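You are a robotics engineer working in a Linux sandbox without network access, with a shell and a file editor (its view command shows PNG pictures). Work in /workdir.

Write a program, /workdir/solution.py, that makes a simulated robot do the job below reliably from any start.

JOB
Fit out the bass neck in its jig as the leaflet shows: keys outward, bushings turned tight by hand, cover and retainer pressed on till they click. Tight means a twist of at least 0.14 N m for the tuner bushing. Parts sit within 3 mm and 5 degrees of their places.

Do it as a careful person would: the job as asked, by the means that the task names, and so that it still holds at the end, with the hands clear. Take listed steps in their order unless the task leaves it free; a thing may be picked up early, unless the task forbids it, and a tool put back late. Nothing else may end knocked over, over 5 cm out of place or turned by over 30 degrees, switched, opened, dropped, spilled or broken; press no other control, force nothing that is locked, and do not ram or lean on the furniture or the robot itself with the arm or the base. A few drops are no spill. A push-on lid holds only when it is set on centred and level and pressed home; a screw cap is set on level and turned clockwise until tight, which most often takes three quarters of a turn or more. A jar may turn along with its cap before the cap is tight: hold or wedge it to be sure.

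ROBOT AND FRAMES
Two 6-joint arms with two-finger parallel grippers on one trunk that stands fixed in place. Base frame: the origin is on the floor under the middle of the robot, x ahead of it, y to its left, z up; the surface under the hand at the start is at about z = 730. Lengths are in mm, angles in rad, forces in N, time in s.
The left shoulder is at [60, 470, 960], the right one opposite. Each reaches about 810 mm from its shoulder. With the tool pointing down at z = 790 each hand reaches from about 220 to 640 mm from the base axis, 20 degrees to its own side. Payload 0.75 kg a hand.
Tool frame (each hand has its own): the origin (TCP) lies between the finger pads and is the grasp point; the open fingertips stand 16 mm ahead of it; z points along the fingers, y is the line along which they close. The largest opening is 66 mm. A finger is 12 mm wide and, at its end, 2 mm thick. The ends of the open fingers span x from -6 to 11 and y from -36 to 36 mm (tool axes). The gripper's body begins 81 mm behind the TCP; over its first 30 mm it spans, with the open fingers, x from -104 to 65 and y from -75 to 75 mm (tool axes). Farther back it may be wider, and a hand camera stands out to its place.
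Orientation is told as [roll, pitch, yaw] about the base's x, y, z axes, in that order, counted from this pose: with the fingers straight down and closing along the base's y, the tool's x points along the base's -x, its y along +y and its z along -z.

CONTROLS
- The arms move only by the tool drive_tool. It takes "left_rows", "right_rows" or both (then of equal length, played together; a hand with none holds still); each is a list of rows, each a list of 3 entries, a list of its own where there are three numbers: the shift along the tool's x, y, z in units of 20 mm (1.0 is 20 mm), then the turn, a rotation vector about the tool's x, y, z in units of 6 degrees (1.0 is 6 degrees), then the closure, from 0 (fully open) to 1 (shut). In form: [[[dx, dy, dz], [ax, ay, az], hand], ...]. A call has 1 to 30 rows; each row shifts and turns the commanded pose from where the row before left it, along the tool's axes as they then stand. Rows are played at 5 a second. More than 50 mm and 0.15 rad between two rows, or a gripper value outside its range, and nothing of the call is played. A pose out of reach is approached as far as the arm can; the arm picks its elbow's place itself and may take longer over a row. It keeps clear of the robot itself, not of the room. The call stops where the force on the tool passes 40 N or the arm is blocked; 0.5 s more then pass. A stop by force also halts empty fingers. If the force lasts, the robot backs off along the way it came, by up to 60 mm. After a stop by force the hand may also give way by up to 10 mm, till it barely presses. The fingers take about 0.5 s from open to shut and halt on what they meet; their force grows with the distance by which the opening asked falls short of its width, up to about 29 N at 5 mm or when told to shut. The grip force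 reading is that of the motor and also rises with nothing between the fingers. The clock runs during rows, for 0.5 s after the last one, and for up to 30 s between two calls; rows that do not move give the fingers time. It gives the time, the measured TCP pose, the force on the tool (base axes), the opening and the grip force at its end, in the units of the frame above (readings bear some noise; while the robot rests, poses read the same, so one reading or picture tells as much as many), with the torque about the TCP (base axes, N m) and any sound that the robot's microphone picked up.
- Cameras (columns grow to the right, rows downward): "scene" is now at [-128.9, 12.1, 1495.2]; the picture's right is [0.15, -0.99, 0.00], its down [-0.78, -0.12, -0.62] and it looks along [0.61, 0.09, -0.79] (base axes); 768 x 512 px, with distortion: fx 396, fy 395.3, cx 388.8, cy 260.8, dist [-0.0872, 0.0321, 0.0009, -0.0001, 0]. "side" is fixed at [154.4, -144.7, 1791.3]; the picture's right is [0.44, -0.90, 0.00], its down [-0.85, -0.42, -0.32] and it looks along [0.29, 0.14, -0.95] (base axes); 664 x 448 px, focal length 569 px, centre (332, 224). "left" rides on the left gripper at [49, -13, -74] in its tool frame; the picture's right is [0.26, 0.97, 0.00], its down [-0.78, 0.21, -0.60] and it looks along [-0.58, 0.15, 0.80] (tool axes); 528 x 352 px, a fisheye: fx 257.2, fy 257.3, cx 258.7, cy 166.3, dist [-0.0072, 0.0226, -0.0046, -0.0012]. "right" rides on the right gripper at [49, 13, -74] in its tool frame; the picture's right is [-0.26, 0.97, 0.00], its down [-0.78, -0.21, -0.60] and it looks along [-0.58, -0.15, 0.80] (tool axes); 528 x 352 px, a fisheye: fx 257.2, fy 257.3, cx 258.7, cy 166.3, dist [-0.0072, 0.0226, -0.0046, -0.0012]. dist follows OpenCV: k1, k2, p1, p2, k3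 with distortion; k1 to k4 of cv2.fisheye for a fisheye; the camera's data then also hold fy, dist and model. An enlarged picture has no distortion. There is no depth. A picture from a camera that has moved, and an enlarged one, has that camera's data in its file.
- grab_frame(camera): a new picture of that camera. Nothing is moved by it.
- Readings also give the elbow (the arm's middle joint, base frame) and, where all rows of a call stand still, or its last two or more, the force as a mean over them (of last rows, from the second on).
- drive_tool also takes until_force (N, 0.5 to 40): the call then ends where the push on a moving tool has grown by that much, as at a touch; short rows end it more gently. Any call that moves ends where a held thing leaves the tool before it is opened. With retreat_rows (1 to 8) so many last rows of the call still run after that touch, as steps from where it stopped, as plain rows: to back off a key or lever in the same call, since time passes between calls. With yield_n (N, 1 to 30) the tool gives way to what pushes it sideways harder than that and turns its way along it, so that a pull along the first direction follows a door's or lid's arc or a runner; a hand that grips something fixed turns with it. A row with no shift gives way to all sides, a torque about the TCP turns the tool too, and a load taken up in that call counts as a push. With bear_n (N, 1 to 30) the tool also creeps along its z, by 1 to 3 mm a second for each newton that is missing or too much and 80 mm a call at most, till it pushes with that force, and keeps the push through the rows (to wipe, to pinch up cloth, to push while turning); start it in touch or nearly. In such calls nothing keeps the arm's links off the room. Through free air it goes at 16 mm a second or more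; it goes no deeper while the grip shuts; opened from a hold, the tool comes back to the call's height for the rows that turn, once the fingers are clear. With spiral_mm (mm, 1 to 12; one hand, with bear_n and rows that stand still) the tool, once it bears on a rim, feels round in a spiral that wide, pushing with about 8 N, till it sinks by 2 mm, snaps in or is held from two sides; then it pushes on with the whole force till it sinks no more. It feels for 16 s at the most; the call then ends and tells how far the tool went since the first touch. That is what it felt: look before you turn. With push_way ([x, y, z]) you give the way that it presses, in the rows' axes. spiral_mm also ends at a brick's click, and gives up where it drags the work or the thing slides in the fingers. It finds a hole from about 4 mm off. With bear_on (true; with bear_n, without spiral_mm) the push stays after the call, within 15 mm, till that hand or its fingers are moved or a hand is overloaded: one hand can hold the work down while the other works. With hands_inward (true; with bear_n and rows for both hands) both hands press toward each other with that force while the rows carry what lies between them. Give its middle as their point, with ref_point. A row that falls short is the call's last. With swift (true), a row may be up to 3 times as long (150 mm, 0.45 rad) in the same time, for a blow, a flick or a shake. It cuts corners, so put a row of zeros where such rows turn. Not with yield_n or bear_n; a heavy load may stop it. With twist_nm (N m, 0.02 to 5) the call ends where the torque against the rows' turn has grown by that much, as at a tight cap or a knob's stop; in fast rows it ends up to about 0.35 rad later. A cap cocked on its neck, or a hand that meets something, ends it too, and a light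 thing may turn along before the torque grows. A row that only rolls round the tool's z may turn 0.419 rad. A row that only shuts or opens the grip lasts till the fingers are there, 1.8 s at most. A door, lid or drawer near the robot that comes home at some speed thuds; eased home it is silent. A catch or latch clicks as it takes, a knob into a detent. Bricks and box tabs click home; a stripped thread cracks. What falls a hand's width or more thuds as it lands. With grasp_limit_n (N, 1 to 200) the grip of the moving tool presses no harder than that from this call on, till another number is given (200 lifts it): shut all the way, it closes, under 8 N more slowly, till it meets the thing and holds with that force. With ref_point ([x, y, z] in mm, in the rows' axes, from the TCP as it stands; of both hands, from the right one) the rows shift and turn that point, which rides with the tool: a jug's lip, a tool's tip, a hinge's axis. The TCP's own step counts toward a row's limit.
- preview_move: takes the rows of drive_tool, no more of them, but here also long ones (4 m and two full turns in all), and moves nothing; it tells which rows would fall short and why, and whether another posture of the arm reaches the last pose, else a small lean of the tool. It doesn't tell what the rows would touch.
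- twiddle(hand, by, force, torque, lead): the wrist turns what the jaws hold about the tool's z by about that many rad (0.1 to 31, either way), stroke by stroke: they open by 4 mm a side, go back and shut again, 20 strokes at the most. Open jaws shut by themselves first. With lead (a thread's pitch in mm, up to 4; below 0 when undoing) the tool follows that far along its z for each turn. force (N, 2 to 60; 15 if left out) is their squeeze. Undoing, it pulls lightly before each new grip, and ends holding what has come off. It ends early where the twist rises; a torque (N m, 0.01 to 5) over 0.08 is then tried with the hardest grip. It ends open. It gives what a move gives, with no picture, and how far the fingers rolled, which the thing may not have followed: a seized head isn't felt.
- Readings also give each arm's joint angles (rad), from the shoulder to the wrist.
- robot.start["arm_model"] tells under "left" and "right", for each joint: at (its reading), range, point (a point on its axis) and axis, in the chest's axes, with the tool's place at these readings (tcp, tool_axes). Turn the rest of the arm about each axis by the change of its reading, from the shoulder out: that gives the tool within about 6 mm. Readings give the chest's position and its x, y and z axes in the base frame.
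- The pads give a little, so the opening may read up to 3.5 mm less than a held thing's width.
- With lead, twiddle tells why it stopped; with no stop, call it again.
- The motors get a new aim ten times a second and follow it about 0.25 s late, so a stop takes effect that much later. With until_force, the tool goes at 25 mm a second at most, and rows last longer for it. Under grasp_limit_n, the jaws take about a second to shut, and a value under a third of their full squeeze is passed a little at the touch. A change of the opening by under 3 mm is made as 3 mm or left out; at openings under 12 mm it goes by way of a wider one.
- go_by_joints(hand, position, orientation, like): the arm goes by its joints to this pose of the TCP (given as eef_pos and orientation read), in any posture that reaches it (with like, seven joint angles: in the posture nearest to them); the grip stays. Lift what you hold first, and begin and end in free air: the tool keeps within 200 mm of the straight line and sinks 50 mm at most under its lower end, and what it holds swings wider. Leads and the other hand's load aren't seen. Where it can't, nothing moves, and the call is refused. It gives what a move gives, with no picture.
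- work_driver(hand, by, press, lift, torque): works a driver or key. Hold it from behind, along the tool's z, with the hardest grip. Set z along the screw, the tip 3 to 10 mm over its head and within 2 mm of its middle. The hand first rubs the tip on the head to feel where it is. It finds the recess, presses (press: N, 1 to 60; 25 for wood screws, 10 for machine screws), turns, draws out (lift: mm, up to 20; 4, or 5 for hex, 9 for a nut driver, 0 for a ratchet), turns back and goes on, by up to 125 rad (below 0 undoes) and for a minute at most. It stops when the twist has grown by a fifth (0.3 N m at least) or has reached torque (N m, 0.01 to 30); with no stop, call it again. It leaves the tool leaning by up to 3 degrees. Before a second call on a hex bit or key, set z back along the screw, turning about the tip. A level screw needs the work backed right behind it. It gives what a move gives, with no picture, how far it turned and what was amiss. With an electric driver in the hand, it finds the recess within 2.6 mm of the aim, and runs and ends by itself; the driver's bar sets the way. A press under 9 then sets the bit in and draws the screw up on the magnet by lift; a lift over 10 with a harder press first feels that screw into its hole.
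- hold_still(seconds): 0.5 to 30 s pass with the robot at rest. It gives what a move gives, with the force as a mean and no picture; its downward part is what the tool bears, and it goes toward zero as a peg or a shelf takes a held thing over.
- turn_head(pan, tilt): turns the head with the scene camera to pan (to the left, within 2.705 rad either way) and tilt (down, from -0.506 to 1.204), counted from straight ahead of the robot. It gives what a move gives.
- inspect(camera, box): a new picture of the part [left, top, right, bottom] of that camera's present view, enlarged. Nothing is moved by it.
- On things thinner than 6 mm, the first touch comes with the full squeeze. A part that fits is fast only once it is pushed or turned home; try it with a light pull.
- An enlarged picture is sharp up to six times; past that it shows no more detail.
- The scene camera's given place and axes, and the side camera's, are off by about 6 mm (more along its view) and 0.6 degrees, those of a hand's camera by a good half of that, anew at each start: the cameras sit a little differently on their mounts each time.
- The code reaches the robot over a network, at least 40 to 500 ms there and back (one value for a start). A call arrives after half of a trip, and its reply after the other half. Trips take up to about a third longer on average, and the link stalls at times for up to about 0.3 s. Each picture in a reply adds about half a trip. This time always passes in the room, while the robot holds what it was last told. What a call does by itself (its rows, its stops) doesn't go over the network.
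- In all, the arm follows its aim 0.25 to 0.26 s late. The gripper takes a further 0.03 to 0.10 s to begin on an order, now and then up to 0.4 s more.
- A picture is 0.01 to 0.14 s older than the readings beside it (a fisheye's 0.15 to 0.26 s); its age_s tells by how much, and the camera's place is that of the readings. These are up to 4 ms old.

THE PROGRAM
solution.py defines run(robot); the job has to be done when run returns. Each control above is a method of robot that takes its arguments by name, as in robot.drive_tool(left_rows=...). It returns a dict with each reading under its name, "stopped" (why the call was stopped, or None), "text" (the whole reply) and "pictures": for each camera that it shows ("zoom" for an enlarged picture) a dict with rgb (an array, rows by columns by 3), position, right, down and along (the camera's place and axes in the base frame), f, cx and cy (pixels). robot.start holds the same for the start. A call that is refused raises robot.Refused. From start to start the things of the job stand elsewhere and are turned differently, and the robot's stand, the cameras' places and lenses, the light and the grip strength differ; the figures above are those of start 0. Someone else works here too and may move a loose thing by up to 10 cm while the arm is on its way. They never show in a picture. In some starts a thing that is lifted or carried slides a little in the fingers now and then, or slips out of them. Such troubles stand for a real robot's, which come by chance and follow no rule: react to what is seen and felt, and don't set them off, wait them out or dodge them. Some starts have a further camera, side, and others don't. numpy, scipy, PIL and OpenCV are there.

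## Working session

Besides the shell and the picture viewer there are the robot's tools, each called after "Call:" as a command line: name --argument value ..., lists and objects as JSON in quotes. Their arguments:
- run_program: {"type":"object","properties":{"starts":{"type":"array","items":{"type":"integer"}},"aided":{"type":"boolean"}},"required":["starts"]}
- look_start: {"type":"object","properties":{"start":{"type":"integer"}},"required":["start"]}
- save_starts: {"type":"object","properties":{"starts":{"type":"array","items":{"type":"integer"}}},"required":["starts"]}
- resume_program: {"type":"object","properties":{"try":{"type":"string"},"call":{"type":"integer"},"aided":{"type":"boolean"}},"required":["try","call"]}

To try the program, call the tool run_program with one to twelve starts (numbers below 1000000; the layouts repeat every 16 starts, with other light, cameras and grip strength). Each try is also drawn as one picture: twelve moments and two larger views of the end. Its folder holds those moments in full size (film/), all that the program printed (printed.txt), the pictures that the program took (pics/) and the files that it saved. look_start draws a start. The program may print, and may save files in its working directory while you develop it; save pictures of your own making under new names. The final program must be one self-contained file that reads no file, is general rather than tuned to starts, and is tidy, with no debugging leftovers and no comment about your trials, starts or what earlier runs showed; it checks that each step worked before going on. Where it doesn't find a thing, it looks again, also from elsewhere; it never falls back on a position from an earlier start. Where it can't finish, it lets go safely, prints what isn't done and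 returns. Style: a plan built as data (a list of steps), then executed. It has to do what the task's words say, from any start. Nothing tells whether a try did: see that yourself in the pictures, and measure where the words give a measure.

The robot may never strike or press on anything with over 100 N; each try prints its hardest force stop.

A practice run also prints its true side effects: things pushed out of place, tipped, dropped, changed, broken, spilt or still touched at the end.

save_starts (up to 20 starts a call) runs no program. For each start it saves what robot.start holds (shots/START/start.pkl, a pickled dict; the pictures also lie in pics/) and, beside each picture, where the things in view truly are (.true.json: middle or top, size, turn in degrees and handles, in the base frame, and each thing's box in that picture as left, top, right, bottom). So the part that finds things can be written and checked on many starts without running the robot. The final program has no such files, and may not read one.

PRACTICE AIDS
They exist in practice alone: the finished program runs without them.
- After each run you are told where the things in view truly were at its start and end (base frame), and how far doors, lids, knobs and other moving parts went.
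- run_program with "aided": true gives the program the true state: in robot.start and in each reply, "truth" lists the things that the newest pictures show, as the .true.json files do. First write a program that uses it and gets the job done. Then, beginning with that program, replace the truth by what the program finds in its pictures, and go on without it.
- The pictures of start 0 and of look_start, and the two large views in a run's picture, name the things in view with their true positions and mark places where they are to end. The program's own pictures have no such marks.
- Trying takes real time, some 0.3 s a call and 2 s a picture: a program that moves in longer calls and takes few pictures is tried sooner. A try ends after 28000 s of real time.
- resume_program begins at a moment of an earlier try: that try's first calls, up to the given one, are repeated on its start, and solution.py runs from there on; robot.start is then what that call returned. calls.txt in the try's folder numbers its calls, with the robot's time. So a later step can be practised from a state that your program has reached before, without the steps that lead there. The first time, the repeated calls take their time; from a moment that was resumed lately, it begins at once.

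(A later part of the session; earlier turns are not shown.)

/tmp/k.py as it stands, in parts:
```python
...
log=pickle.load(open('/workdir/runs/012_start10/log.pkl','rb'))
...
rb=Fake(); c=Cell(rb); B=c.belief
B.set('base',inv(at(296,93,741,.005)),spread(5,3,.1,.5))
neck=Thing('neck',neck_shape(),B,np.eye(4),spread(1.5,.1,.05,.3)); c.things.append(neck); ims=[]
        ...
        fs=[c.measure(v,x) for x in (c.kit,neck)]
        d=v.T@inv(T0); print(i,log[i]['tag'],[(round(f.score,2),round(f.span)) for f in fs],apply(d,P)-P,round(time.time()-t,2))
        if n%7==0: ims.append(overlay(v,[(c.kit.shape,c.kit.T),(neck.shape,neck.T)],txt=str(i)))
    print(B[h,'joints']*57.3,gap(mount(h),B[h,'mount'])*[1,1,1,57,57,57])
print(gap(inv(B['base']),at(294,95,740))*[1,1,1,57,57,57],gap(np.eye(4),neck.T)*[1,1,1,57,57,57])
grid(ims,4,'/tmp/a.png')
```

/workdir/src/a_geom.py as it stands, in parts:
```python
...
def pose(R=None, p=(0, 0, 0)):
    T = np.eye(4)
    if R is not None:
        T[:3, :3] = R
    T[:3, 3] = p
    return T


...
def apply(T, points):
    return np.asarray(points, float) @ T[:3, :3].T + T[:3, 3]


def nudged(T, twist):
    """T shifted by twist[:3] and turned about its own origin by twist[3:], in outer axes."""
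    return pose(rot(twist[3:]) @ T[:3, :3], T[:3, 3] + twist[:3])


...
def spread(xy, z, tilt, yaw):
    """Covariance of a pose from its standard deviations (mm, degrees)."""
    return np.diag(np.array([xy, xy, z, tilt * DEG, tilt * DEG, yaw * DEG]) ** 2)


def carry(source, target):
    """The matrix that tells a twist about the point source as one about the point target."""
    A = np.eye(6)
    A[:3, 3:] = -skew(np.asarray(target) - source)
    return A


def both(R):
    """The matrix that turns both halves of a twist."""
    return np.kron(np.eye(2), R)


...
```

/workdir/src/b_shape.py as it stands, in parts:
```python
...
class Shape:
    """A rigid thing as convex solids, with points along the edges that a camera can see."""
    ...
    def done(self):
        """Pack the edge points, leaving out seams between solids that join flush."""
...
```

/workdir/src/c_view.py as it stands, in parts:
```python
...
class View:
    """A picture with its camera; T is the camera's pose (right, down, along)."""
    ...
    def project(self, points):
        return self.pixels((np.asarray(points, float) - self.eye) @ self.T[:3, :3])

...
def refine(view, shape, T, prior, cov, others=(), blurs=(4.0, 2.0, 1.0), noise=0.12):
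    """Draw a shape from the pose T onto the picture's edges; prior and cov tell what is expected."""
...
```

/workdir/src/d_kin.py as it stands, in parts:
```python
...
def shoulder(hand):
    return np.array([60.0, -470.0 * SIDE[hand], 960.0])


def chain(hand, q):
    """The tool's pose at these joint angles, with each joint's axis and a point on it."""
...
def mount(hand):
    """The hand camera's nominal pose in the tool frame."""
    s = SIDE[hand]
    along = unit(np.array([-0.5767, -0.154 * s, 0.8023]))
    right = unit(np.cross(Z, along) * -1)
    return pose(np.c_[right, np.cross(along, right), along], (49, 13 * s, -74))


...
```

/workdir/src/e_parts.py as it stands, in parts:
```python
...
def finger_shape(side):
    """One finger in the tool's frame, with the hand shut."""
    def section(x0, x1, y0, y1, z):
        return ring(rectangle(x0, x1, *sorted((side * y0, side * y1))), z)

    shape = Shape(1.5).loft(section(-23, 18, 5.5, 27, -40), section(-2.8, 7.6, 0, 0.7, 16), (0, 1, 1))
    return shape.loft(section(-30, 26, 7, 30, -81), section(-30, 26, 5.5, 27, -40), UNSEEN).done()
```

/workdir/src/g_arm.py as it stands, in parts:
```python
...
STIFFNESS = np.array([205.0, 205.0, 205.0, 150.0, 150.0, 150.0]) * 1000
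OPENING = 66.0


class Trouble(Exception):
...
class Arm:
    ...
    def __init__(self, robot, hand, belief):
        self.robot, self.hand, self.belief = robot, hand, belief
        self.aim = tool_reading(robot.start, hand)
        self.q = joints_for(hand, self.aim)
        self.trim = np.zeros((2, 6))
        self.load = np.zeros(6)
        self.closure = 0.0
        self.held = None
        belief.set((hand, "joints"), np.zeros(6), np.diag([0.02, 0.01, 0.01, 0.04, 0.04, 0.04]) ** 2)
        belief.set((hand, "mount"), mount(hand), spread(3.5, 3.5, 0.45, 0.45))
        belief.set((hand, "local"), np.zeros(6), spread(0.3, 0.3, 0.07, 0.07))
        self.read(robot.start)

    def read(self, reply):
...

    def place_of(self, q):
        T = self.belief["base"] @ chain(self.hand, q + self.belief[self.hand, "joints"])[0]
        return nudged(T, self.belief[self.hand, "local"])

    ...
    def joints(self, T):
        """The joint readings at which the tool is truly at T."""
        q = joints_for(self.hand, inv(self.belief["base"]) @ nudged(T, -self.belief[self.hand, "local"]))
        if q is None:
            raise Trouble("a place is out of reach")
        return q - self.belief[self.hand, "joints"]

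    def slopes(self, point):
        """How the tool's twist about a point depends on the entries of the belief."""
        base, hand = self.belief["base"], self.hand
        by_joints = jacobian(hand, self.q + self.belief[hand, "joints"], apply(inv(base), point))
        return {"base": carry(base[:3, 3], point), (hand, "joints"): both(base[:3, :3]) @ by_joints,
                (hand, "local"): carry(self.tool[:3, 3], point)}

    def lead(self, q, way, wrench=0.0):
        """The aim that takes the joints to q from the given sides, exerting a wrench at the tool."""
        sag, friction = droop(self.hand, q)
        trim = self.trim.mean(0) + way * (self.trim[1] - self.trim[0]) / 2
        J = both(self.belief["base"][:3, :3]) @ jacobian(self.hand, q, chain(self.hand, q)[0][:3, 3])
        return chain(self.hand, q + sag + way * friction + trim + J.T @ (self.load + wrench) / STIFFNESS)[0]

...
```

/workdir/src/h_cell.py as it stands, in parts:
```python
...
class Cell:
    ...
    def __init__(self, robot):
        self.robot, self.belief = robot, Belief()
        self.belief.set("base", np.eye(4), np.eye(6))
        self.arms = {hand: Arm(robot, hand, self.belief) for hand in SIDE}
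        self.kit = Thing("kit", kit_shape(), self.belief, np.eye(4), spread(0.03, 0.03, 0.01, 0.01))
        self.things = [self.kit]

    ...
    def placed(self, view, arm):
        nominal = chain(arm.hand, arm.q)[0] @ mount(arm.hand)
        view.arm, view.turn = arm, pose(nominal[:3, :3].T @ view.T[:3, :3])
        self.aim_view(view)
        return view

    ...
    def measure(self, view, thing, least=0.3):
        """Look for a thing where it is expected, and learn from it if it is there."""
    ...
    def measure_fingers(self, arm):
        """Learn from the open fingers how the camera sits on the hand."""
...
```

```bash
cd /workdir && cat > /tmp/k1.py <<'E'
exec(open('/tmp/k.py').read().split("for h,order in")[0])
obs=[]
class Both(Shape):
    pass
S=Shape(1); S.solids=c.kit.shape.solids+neck.shape.solids; S.rows=list(c.kit.shape.rows)+list(neck.shape.rows); S.done()
for h,order in (('right',list(range(16,96,2))),('left',list(range(130,178,2))+list(range(96,130,2)))):
    a=c.arms[h]; a.read(log[order[0]]['r']); rb.pic=log[order[0]]['pic']; f=c.measure_fingers(a); print(gap(mount(h),B[h,'mount']))
    for n,i in enumerate(order):
        a.read(log[i]['r']); v=c.placed(View(log[i]['pic']),a)
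        fs=[c.measure(v,x) for x in (c.kit,neck)]
        f=refine(v,S,np.eye(4),np.eye(4),carry(v.eye,np.zeros(3))@spread(3,3,1,1)@carry(v.eye,np.zeros(3)).T,blurs=(3,2,1,1))
        P=apply(a.tool,(0,0,45)); A=carry(P,np.zeros(3))
        if f.span>600: obs.append((h,a.q.copy(),v.turn,inv(f.T)@v.T,P,A.T@f.information@A,log[i]['tag']))
pickle.dump(obs,open('/tmp/obs.pkl','wb'))
E
python3 /tmp/k1.py; cat > /tmp/k2.py <<'E'
exec(open('/workdir/dev/lib.py').read())
from scipy.optimize import least_squares
obs=pickle.load(open('/tmp/obs.pkl','rb')); print(len(obs))
def grav(h,q):
    T,axes,org=chain(h,q); tau=np.zeros(6)
    for m,p,n in [(.8,(org[1]+org[2])/2,2),(.9,(org[2]+org[3])/2,3),(.9,apply(T,(-8,0,-115)),6)]: tau[:n]+=(np.cross(p-org[:n],(0,0,-9.81*m/1000))*axes[:n]).sum(1)
    return tau
W=[np.linalg.cholesky(np.linalg.inv(np.linalg.inv(o[5]+1e-6*np.eye(6))+spread(.2,.2,.05,.05))).T for o in obs]; G=[grav(o[0],o[1]) for o in obs]
def fk(h,q,L):
    s=SIDE[h]; R0=rz(s*q[0]); R1=R0@ry(q[1]); R2=R1@ry(q[2]); R5=R2@rz(s*q[3])@ry(q[4])@rz(s*q[5])
    return pose(R5,shoulder(h)+R0@[L[3],L[4],0]+R1@(UPPER_ARM+[0,0,L[0]])+R2[:,2]*(FOREARM+L[1])+R5[:,2]*(HAND+L[2]))
M0={'right':np.array([-3.71,2.64,-5.44]),'left':np.array([4.79,-1.79,-4.79])}
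blocks=dict(dq=[.04]*6,mount=[.7,.7,1.5,.006,.006,.006],shift=[5]*3,turn=[.02]*3,links=[3]*5,grav=[.003]*6,gain=[.02]*6,sin=[.02]*12)
def run(names,kit=0):
    sd=np.concatenate([blocks[n] for n in names]*2+[[kit*5+1e-6]*3+[kit*.01+1e-9]*3]); n=(len(sd)-6)//2
    def split(x):
        out={k:np.zeros(len(v)) for k,v in blocks.items()}; i=0
        for k in names: out[k]=x[i:i+len(blocks[k])]; i+=len(blocks[k])
        return out
    def f(z,raw=False):
        x=z*sd; p={'right':split(x[:n]),'left':split(x[n:2*n])}; r=[]
        for (h,q,turn,true,P,_,_),w,g in zip(obs,W,G):
            u=p[h]; sh=pose(None,shoulder(h)); Bs=inv(nudged(at(294,95,740),x[-6:]))@nudged(sh,np.r_[u['shift'],u['turn']])@inv(sh)
            T=Bs@fk(h,q+u['dq']+u['grav']*g+u['gain']*q+u['sin'][:6]*np.sin(q)+u['sin'][6:]*np.cos(q),u['links'])@nudged(mount(h),u['mount']+np.r_[M0[h],0,0,0])@turn
            e=carry(T[:3,3],P)@gap(T,true); r.append(e if raw else w@e)
        return np.array(r) if raw else np.r_[np.concatenate(r),z]
    z=np.zeros(len(sd))
    for it in range(3):
        r=f(z); J=np.array([(f(z+1e-3*e)-r)/1e-3 for e in np.eye(len(z))]).T; w=1/np.sqrt(1+(r/2)**2); z-=np.linalg.lstsq(J*w[:,None],r*w,rcond=None)[0]
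    r=f(z); E=f(z,True); print(names,kit,'cost',round(np.sum(4*np.log(1+(r/2)**2))),'occam',round(np.linalg.slogdet(J.T@J)[1]),(np.median(abs(E),0)*1.48*[1,1,1,57,57,57]))
    x=z*sd
    for h,xx in (('right',x[:n]),('left',x[n:2*n])): print('   ',h,{k:(v*(1000 if k in('dq','turn','grav','gain','sin') else 1)).round(1).tolist() for k,v in split(xx).items() if k in names})
    if kit: print('    kit',x[-6:]*[1,1,1,1000,1000,1000])
b=['dq','mount']
run(b); run(b,1); run(b+['shift']); run(b+['shift','turn']); run(b+['links'],1); run(b+['grav'],1); run(b+['gain'],1); run(b+['sin'],1)
E
python3 /tmp/k2.py
```

```text
[-3.71  2.64 -5.44  0.    0.   -0.  ]
[ 4.79 -1.79 -4.79 -0.    0.   -0.  ]
68
['dq', 'mount'] 0 cost 1403 occam 195 [0.87 0.71 0.34 0.18 0.17 0.07]
    right {'dq': [-17.5, -4.2, 4.0, 48.3, 4.1, 29.3], 'mount': [1.5, 0.2, -0.2, 0.0, 0.0, 0.0]}
    left {'dq': [2.4, -12.3, 23.3, 15.7, -39.5, 11.7], 'mount': [2.0, -0.2, -0.4, -0.0, -0.0, -0.0]}
['dq', 'mount'] 1 cost 671 occam 241 [0.66 0.51 0.21 0.09 0.12 0.06]
    right {'dq': [-26.0, -2.5, 1.6, 48.5, 6.4, 27.4], 'mount': [1.1, 0.0, -2.6, 0.0, 0.0, 0.0]}
    left {'dq': [-1.1, -3.7, 3.3, 18.5, -33.5, 1.5], 'mount': [1.3, -0.1, -0.9, -0.0, 0.0, -0.0]}
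    kit [ 4.48 -2.24  1.91 -1.67  1.63 -6.82]
['dq', 'mount', 'shift'] 0 cost 394 occam 237 [0.21 0.29 0.25 0.09 0.11 0.07]
    right {'dq': [-14.5, -1.8, -2.2, 48.7, 6.8, 32.6], 'mount': [1.4, 0.3, -0.4, 0.0, 0.0, 0.0], 'shift': [-0.1, -2.2, -0.6]}
    left {'dq': [-4.9, -1.5, 1.4, 16.5, -33.9, 5.4], 'mount': [1.4, -0.2, -0.2, -0.0, 0.0, -0.0], 'shift': [-7.0, 1.9, -0.5]}
['dq', 'mount', 'shift', 'turn'] 0 cost 326 occam 268 [0.21 0.26 0.2  0.07 0.1  0.06]
    right {'dq': [-11.5, 3.4, -3.8, 48.1, 6.2, 33.1], 'mount': [1.3, 0.3, -0.4, 0.0, 0.0, 0.0], 'shift': [-0.4, -2.6, -0.4], 'turn': [3.3, -2.1, -2.8]}
    left {'dq': [-4.3, -2.5, 2.3, 18.4, -33.8, 4.2], 'mount': [1.4, -0.2, -0.3, -0.0, 0.0, -0.0], 'shift': [-7.1, 1.6, -1.1], 'turn': [1.2, -2.1, 1.0]}
['dq', 'mount', 'links'] 1 cost 399 occam 286 [0.38 0.28 0.18 0.06 0.09 0.06]
    right {'dq': [-19.9, -1.6, -0.8, 48.4, 6.9, 33.8], 'mount': [1.3, 0.2, -0.2, 0.0, 0.0, 0.0], 'links': [-0.9, -2.0, -1.0, 0.9, -2.3]}
    left {'dq': [2.9, -3.4, 2.4, 19.0, -34.2, 5.0], 'mount': [1.5, -0.2, -0.1, -0.0, 0.0, -0.0], 'links': [-0.8, -0.3, -0.2, -0.5, 1.9]}
    kit [ 3.97 -2.06  0.98 -2.34  1.35 -6.87]
['dq', 'mount', 'grav'] 1 cost 605 occam 274 [0.39 0.48 0.25 0.08 0.12 0.06]
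    right {'dq': [-25.1, -9.8, -0.8, 47.3, 5.7, 29.7], 'mount': [1.1, 0.1, -1.9, 0.0, 0.0, 0.0], 'grav': [0.0, 0.2, 2.3, 1.2, -1.3, 0.0]}
    left {'dq': [0.1, -6.7, 2.0, 18.1, -34.0, 2.4], 'mount': [1.4, -0.2, -0.7, -0.0, 0.0, -0.0], 'grav': [-0.0, -0.0, 1.1, 0.7, -1.0, -0.0]}
    kit [ 4.06 -2.48  2.43 -2.03  0.46 -7.37]
['dq', 'mount', 'gain'] 1 cost 494 occam 336 [0.28 0.33 0.22 0.08 0.11 0.1 ]
    right {'dq': [-31.1, -14.8, 22.7, 47.7, 6.8, 31.5], 'mount': [1.4, 0.2, -0.6, 0.0, 0.0, 0.0], 'gain': [7.5, 0.9, -5.2, -0.3, -1.9, 0.7]}
    left {'dq': [2.4, -6.3, 8.8, 18.3, -35.2, 3.3], 'mount': [1.4, -0.2, -0.4, -0.0, 0.0, -0.0], 'gain': [0.8, -0.8, -1.5, -0.6, 0.5, 0.1]}
    kit [ 3.04 -3.39  1.93 -2.03  0.81 -9.02]
['dq', 'mount', 'sin'] 1 cost 487 occam 396 [0.25 0.31 0.21 0.08 0.13 0.1 ]
    right {'dq': [-29.6, -24.6, 19.1, 47.3, 9.6, 30.8], 'mount': [1.4, 0.2, -0.6, 0.0, 0.0, 0.0], 'sin': [9.0, 5.6, -3.5, 0.5, -5.8, 2.6, -2.7, 7.9, 6.7, 0.9, -1.0, 1.8]}
    left {'dq': [6.3, -12.4, 7.0, 19.1, -32.5, 3.6], 'mount': [1.4, -0.2, -0.4, -0.0, 0.0, -0.0], 'sin': [-1.0, 3.7, -1.2, -0.6, -0.4, -0.2, -3.1, 4.6, 1.0, -1.2, -2.0, 0.7]}
    kit [ 2.91 -3.49  2.09 -1.8   0.89 -9.17]
```

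```bash
cd /workdir
python3 - <<'E'
s=open('src/e_parts.py').read()
s=s.replace("section(-23, 18, 5.5, 27, -40), section(-2.8, 7.6, 0, 0.7, 16)","section(-21.7, 19.3, 5.5, 27, -40), section(-1.5, 8.9, 0, 0.7, 16)").replace("section(-30, 26, 7, 30, -81), section(-30, 26, 5.5, 27, -40)","section(-29, 27, 7, 30, -81), section(-29, 27, 5.5, 27, -40)")
open('src/e_parts.py','w').write(s)
s=open('src/g_arm.py').read()
s=s.replace('''self.belief["base"] @ chain''','''self.base @ chain''').replace('inv(self.belief["base"])','inv(self.base)').replace('both(self.belief["base"][:3, :3])','both(self.base[:3, :3])')
s=s.replace('base, hand = self.belief["base"], self.hand','base, hand = self.base, self.hand').replace('return {"base": carry','return {(hand, "base"): carry')
s=s.replace('''    def place_of(self, q):''','''    def stand(self, base):
        """Take a rough pose of the robot's base, to be refined by the hand's camera."""
        A = carry(apply(base, shoulder(self.hand)), base[:3, 3])
        self.belief.set((self.hand, "base"), base, A @ spread(7, 3, 0.15, 0.5) @ A.T)

    @property
    def base(self):
        return self.belief[self.hand, "base"]

    def place_of(self, q):''')
s=s.replace("np.diag([0.02, 0.01, 0.01, 0.04, 0.04, 0.04])","np.diag([0.015, 0.008, 0.008, 0.04, 0.04, 0.04])").replace("spread(0.3, 0.3, 0.07, 0.07)","LOCAL_DOUBT").replace("OPENING = 66.0\n","OPENING = 66.0\nLOCAL_DOUBT = spread(0.25, 0.25, 0.08, 0.08)\n")
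open('src/g_arm.py','w').write(s)
s=open('src/h_cell.py').read()
s=s.replace('''        self.belief.set("base", np.eye(4), np.eye(6))\n''','')
open('src/h_cell.py','w').write(s)
s=open('/tmp/k.py').read()
s=s.replace("B.set('base',inv(at(296,93,741,.005)),spread(5,3,.1,.5))","[a.stand(inv(at(296,93,741,.005))) for a in c.arms.values()]").replace("print(gap(inv(B['base']),at(294,95,740))*[1,1,1,57,57,57],","print([gap(inv(a.base),at(294,95,740))*[1,1,1,57,57,57] for a in c.arms.values()],")
s=s.replace("print(i,log[i]['tag'],[(round(f.score,2),round(f.span)) for f in fs],apply(d,P)-P,round(time.time()-t,2))","print(log[i]['tag'],(apply(d,P)-P).round(1),end=' ')")
open('/tmp/k.py','w').write(s)
E
python3 /tmp/k.py
```

```text
fingers 0.7089212653005011 [-2.4   2.65 -5.4   0.04  0.25 -0.24]
plate [-1.1 -3.   0.1] plate [ 0.6 -1.  -0.2] plate [ 0.2 -0.8 -0.1] plate [-0.7  0.  -0.2] plate [-0.3 -0.2 -0. ] plate [ 0.3 -0.4 -0.2] plate [-0.4  0.3  0.2] plate [ 0.4 -0.1 -0.3] head [0.2 0.  0.4] head [-0.1 -0.3 -0.3] head [ 0.4 -0.7  0.1] head [-0.4  0.2 -0.1] head [ 0.4 -0.2  0.1] nutslot [-0.3 -0.3 -0.5] nutslot [0.5 0.3 0.3] nutslot [-0.  -0.3 -0.2] nutslot [-0.2  0.1  0.2] nutslot [ 0.3 -0.1 -0.5] nutslot [ 0.1 -0.1  0.4] nutslot [-0.2 -0.1 -0.5] hold [-0.   0.4  0.1] hold [ 0.3 -0.1 -0.3] hold [0.  0.2 0.1] hold [-0.2 -0.1 -0.3] hold [0.2 0.  0.1] hold [-0.2  0.  -0.4] hold [ 0.2 -0.1  0.1] hold [ 0.   0.4 -0.2] pegs [-0.3 -0.1  0.3] pegs [ 0.   0.1 -0.4] pegs [-0.1 -0.1  0.4] pegs [-0.1  0.   0.1] pegs [ 0.3 -0.   0. ] pegs [-0.2 -0.2 -0. ] out [-0.   0.2  0.2] out [ 0.4 -0.2 -0. ] out [-0.2 -0.2  0.1] lane [-0.3 -0.3 -0.2] lane [0.  0.2 0.4] lane [ 0.4 -0.   0.1] [-0.6   0.22 -0.25  2.77  0.33  2.15] [-2.26  2.7  -5.5   0.08  0.14 -0.23]
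fingers 0.7892882129143434 [ 6.08 -1.8  -4.79 -0.1   0.27 -0.08]
cradle [-6.  -5.9  0.6] cradle [2.3 3.2 0.8] cradle [ 0.3 -0.3 -0. ] cradle [-0.3  0.3 -0.1] cradle [-0.2  0.5  0.3] cradle [-0.1 -0.1  0. ] tuner [0.2 0.1 0.3] tuner [-0.  0.  0.] tuner [0.2 0.1 0. ] tuner [-0.1  0.  -0.1] tuner [ 0.3 -0.2  0.5] tuner [ 0.2  0.1 -0.1] tuner [-0.   0.2 -0. ] tuner [ 0.1 -0.1 -0.2] tuner [-0.1 -0.   0.3] tuner [ 0.8 -0.   0.3] plate [-1.4 -0.  -0.3] plate [ 0.2 -0.2 -0.4] plate [ 0.   0.2 -0. ] plate [-0.3  0.4 -0.4] plate [ 0.2 -0.1  0.4] lane [ 0.   0.8 -0.6] lane [0.3 0.2 0.2] lane [ 0.6 -0.3 -0.3] washer [-0.1  0.7  0.2] washer [ 0.  -0.6 -0.4] washer [0.1 0.4 0.2] washer [-0.1 -0.6 -0.2] washer [0.3 0.3 0.2] washer [0.4 0.3 0.1] neck [-0.2  0.4  0.3] neck [ 0.6 -0.4 -0.2] neck [-0.2  0.1  0.1] neck [ 0.   0.1 -0.2] neck [0.3 0.4 0.1] heel [-0.3  1.   0.5] heel [ 0.2 -0.3 -0.3] heel [-0.4  0.1 -0.3] heel [0.1 0.4 0.5] heel [ 0.7 -0.1 -0.4] cradle [-0.3  0.1  0.3] [-0.45 -0.01  0.05  1.   -1.97 -0.04] [ 6.09 -2.31 -4.78 -0.23  0.18 -0.29]
[array([-7.99,  1.17,  0.45,  0.05,  0.03, -0.11]), array([ 3.32, -3.47,  2.22,  0.17, -0.08, -0.34])] [-0.09 -0.1   0.55  0.07  0.11  0.01]
```

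View /tmp/a.png

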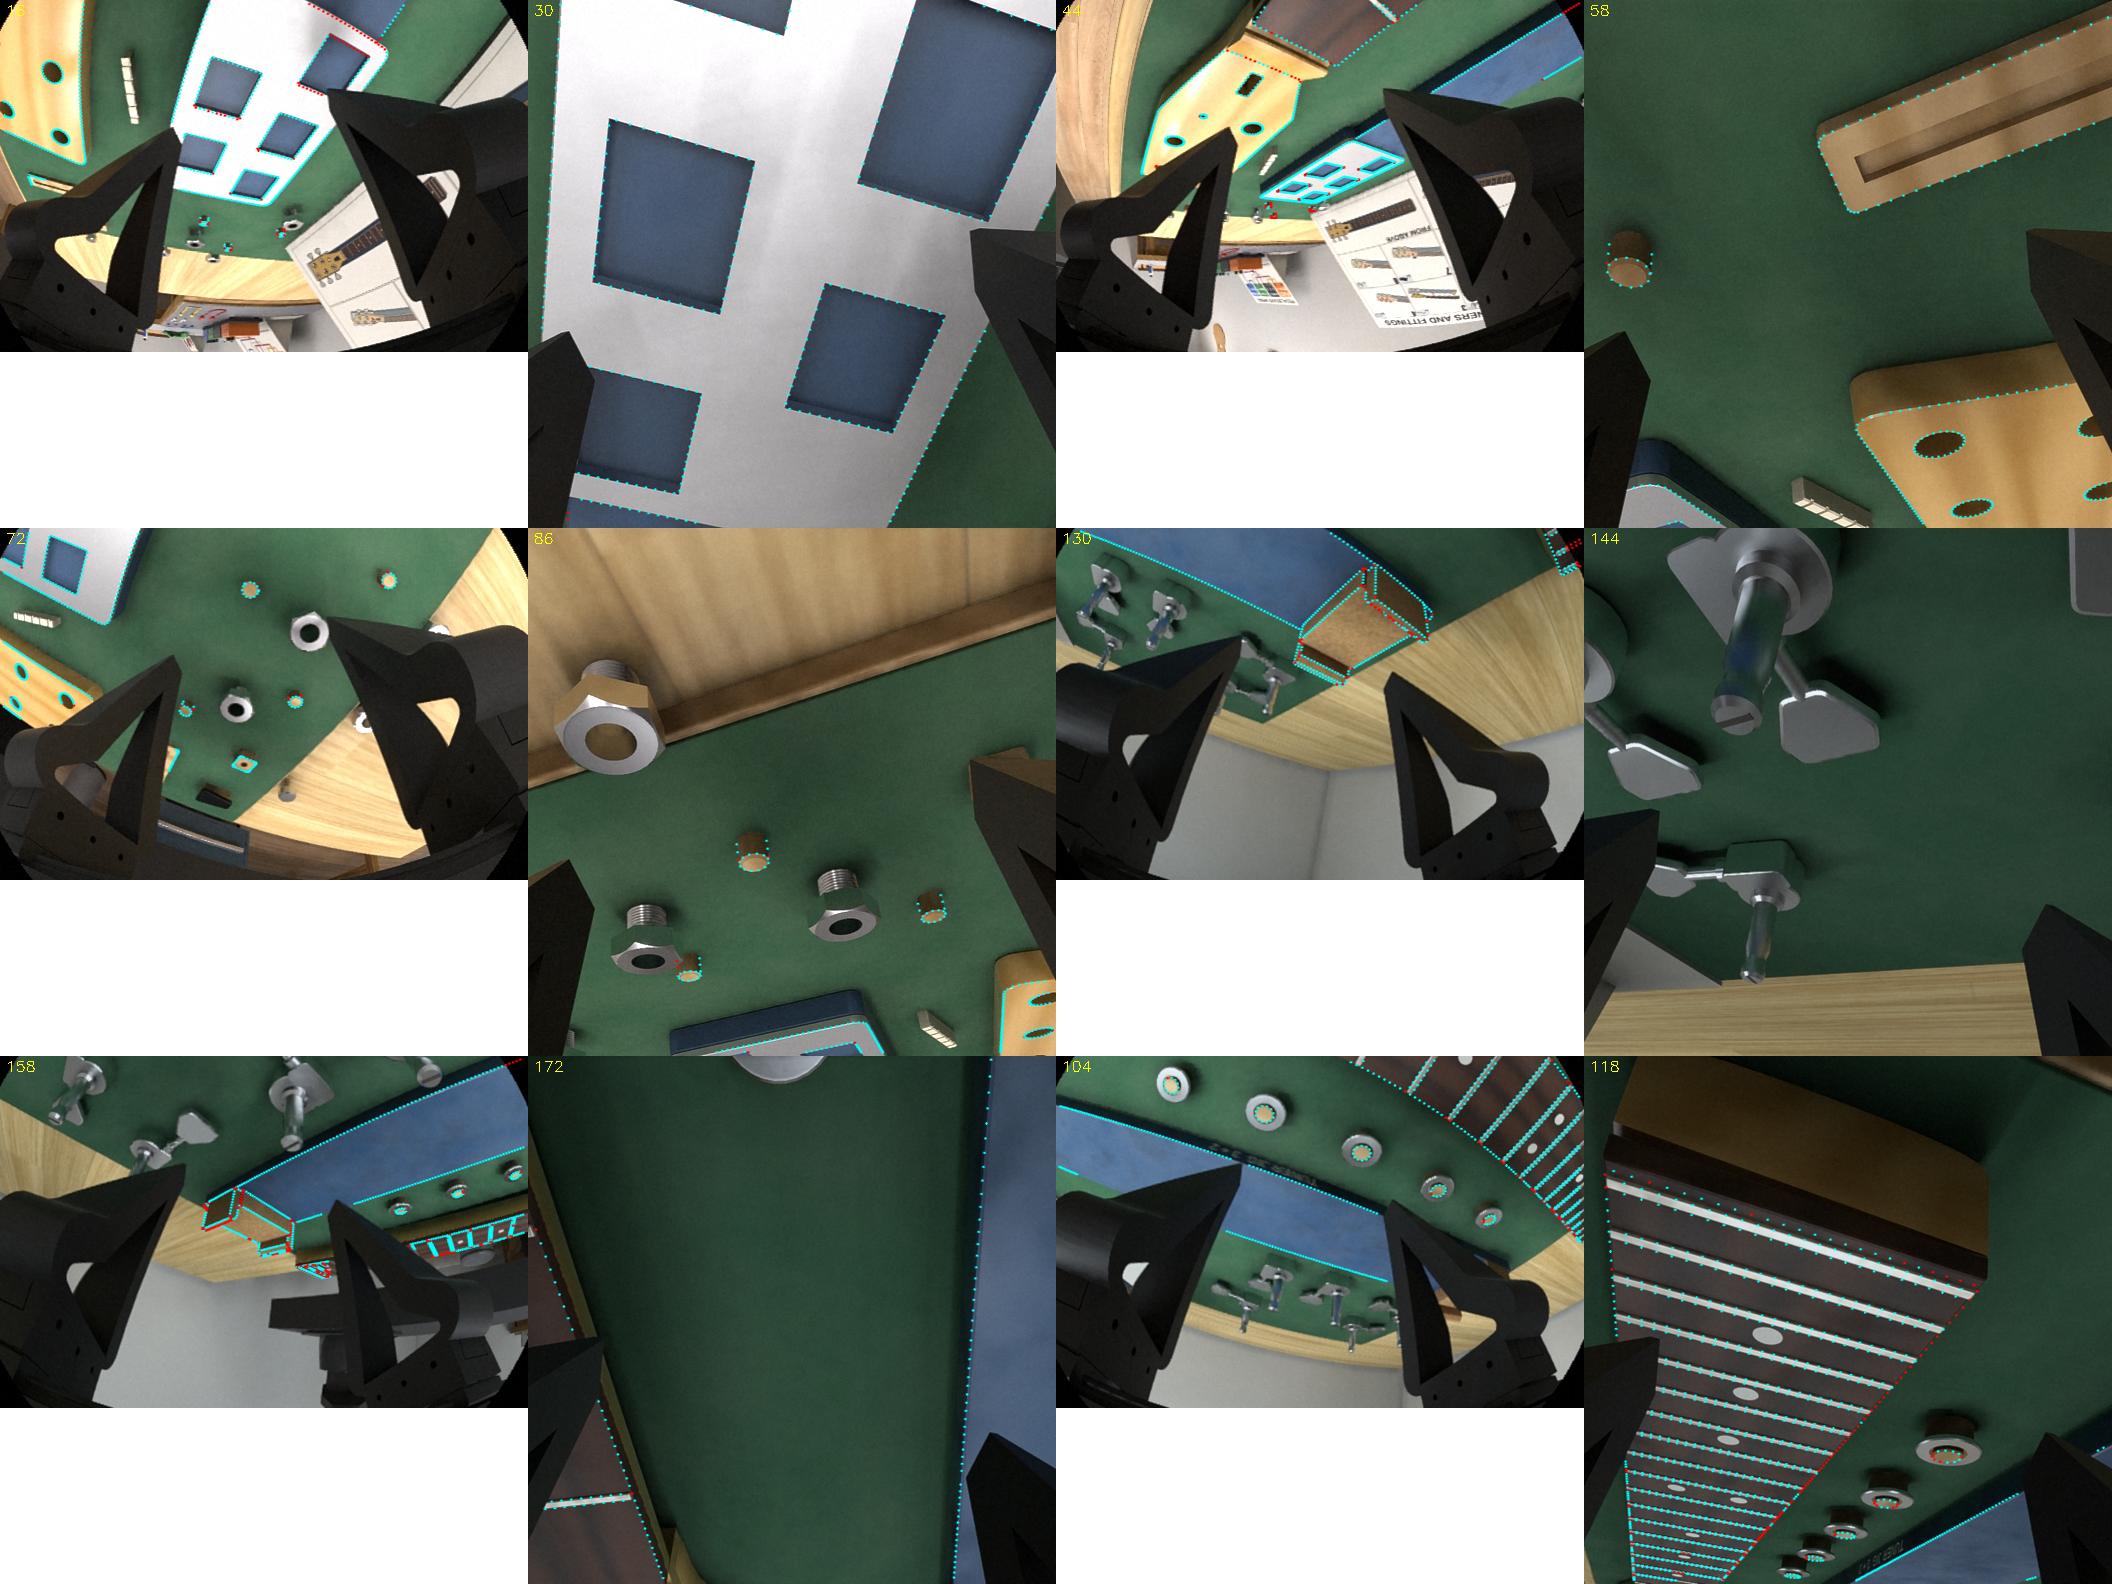

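```bash
cd /workdir && cat > /tmp/k3.py <<'E'
exec(open('/workdir/dev/lib.py').read())
log=pickle.load(open('/workdir/runs/012_start10/log.pkl','rb'))
for i,j in [(0,k) for k in (3,4,8,9)]+[(i,i+1) for i in (16,20,24,34,40,108,118,164)]:
    a,b=View(log[i]['pic']),View(log[j]['pic']); w,h=b.size
    u=np.stack(np.meshgrid(np.arange(w),np.arange(h)),-1); d=np.concatenate([(u-b.c)/b.f,np.ones((h,w,1))],-1)@b.T[:3,:3].T
    uv=a.project(a.eye+d*100).astype(np.float32); A=cv2.remap(a.rgb,uv[...,0],uv[...,1],cv2.INTER_CUBIC).mean(2).astype(np.float32); Bm=cv2.GaussianBlur(b.rgb.mean(2).astype(np.float32),(0,0),2)
    _,W=cv2.findTransformECC(Bm,A,np.eye(2,3,dtype=np.float32),cv2.MOTION_AFFINE,(3,100,1e-6),None,5)
    print(i,j,b.c,b.f,(W[:,:2]@b.c+W[:,2]-b.c)/b.f*a.f,(W[:,:2]-np.eye(2)).ravel()*1000,log[j]['pic'].keys() if j==3 else '')
E
python3 /tmp/k3.py
```

```text
0 3 [430.5  46.5] [2394.6 2394.6] [-0.37 -0.36] [-2.2  -2.08  0.53 -3.62] dict_keys(['position', 'right', 'down', 'along', 'f', 'cx', 'cy', 'age_s', 'rgb'])
0 4 [975.6  46.5] [2370.6 2370.6] [-0.31 -0.48] [-0.93 -3.07 -0.47 -1.13] 
0 8 [424.3 415.6] [2394.6 2394.6] [-0.45 -0.44] [-1.06 -1.46 -0.25 -3.7 ] 
0 9 [916.9 410.2] [2375.4 2375.4] [-0.34 -0.37] [-0.86  1.83  1.05 -2.93] 
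16 17 [262.8 434.2] [639.5 639.5] [-0.56 -0.61] [ 2.54  1.46 -0.4  -0.92] 
20 21 [262.8 434.2] [639.5 639.5] [-0.58 -0.66] [0.31 0.5  0.68 0.27] 
24 25 [262.8 434.2] [639.5 639.5] [-0.54 -0.63] [ 0.95 -0.25  0.74  0.78] 
34 35 [262.8 434.2] [639.5 639.5] [-0.57 -0.61] [ 0.09 -1.4  -0.03 -0.45] 
40 41 [262.8 434.2] [639.5 639.5] [-0.57 -0.5 ] [ 0.47  0.55 -0.55 -0.33] 
108 109 [262.8 434.2] [639.5 639.5] [-0.49 -0.59] [-0.95  0.22  0.16 -1.34] 
118 119 [262.8 434.2] [639.5 639.5] [-0.49 -0.61] [ 0.34  2.76  0.12 -0.01] 
164 165 [262.8 434.2] [639.5 639.5] [-0.58 -0.66] [ 1.81 -0.73 -0.53  0.44] 
```

```bash
cd /workdir; ls; ls src dev; wc -l src/*.py
```

```text
dev
pics
runs
shots
solution.py
src
start0
dev:
P012.pkl
base0.py
k12.py
kin0.py
lib.py
m1.py
m2.py
m3.pkl
m3.py
m4.py
m5.py
m6.py
ortho.py
plot.py

src:
a_geom.py
b_shape.py
c_view.py
d_kin.py
e_parts.py
f_belief.py
g_arm.py
h_cell.py
  112 src/a_geom.py
  120 src/b_shape.py
  161 src/c_view.py
   64 src/d_kin.py
  125 src/e_parts.py
   46 src/f_belief.py
  147 src/g_arm.py
  109 src/h_cell.py
  884 total
```

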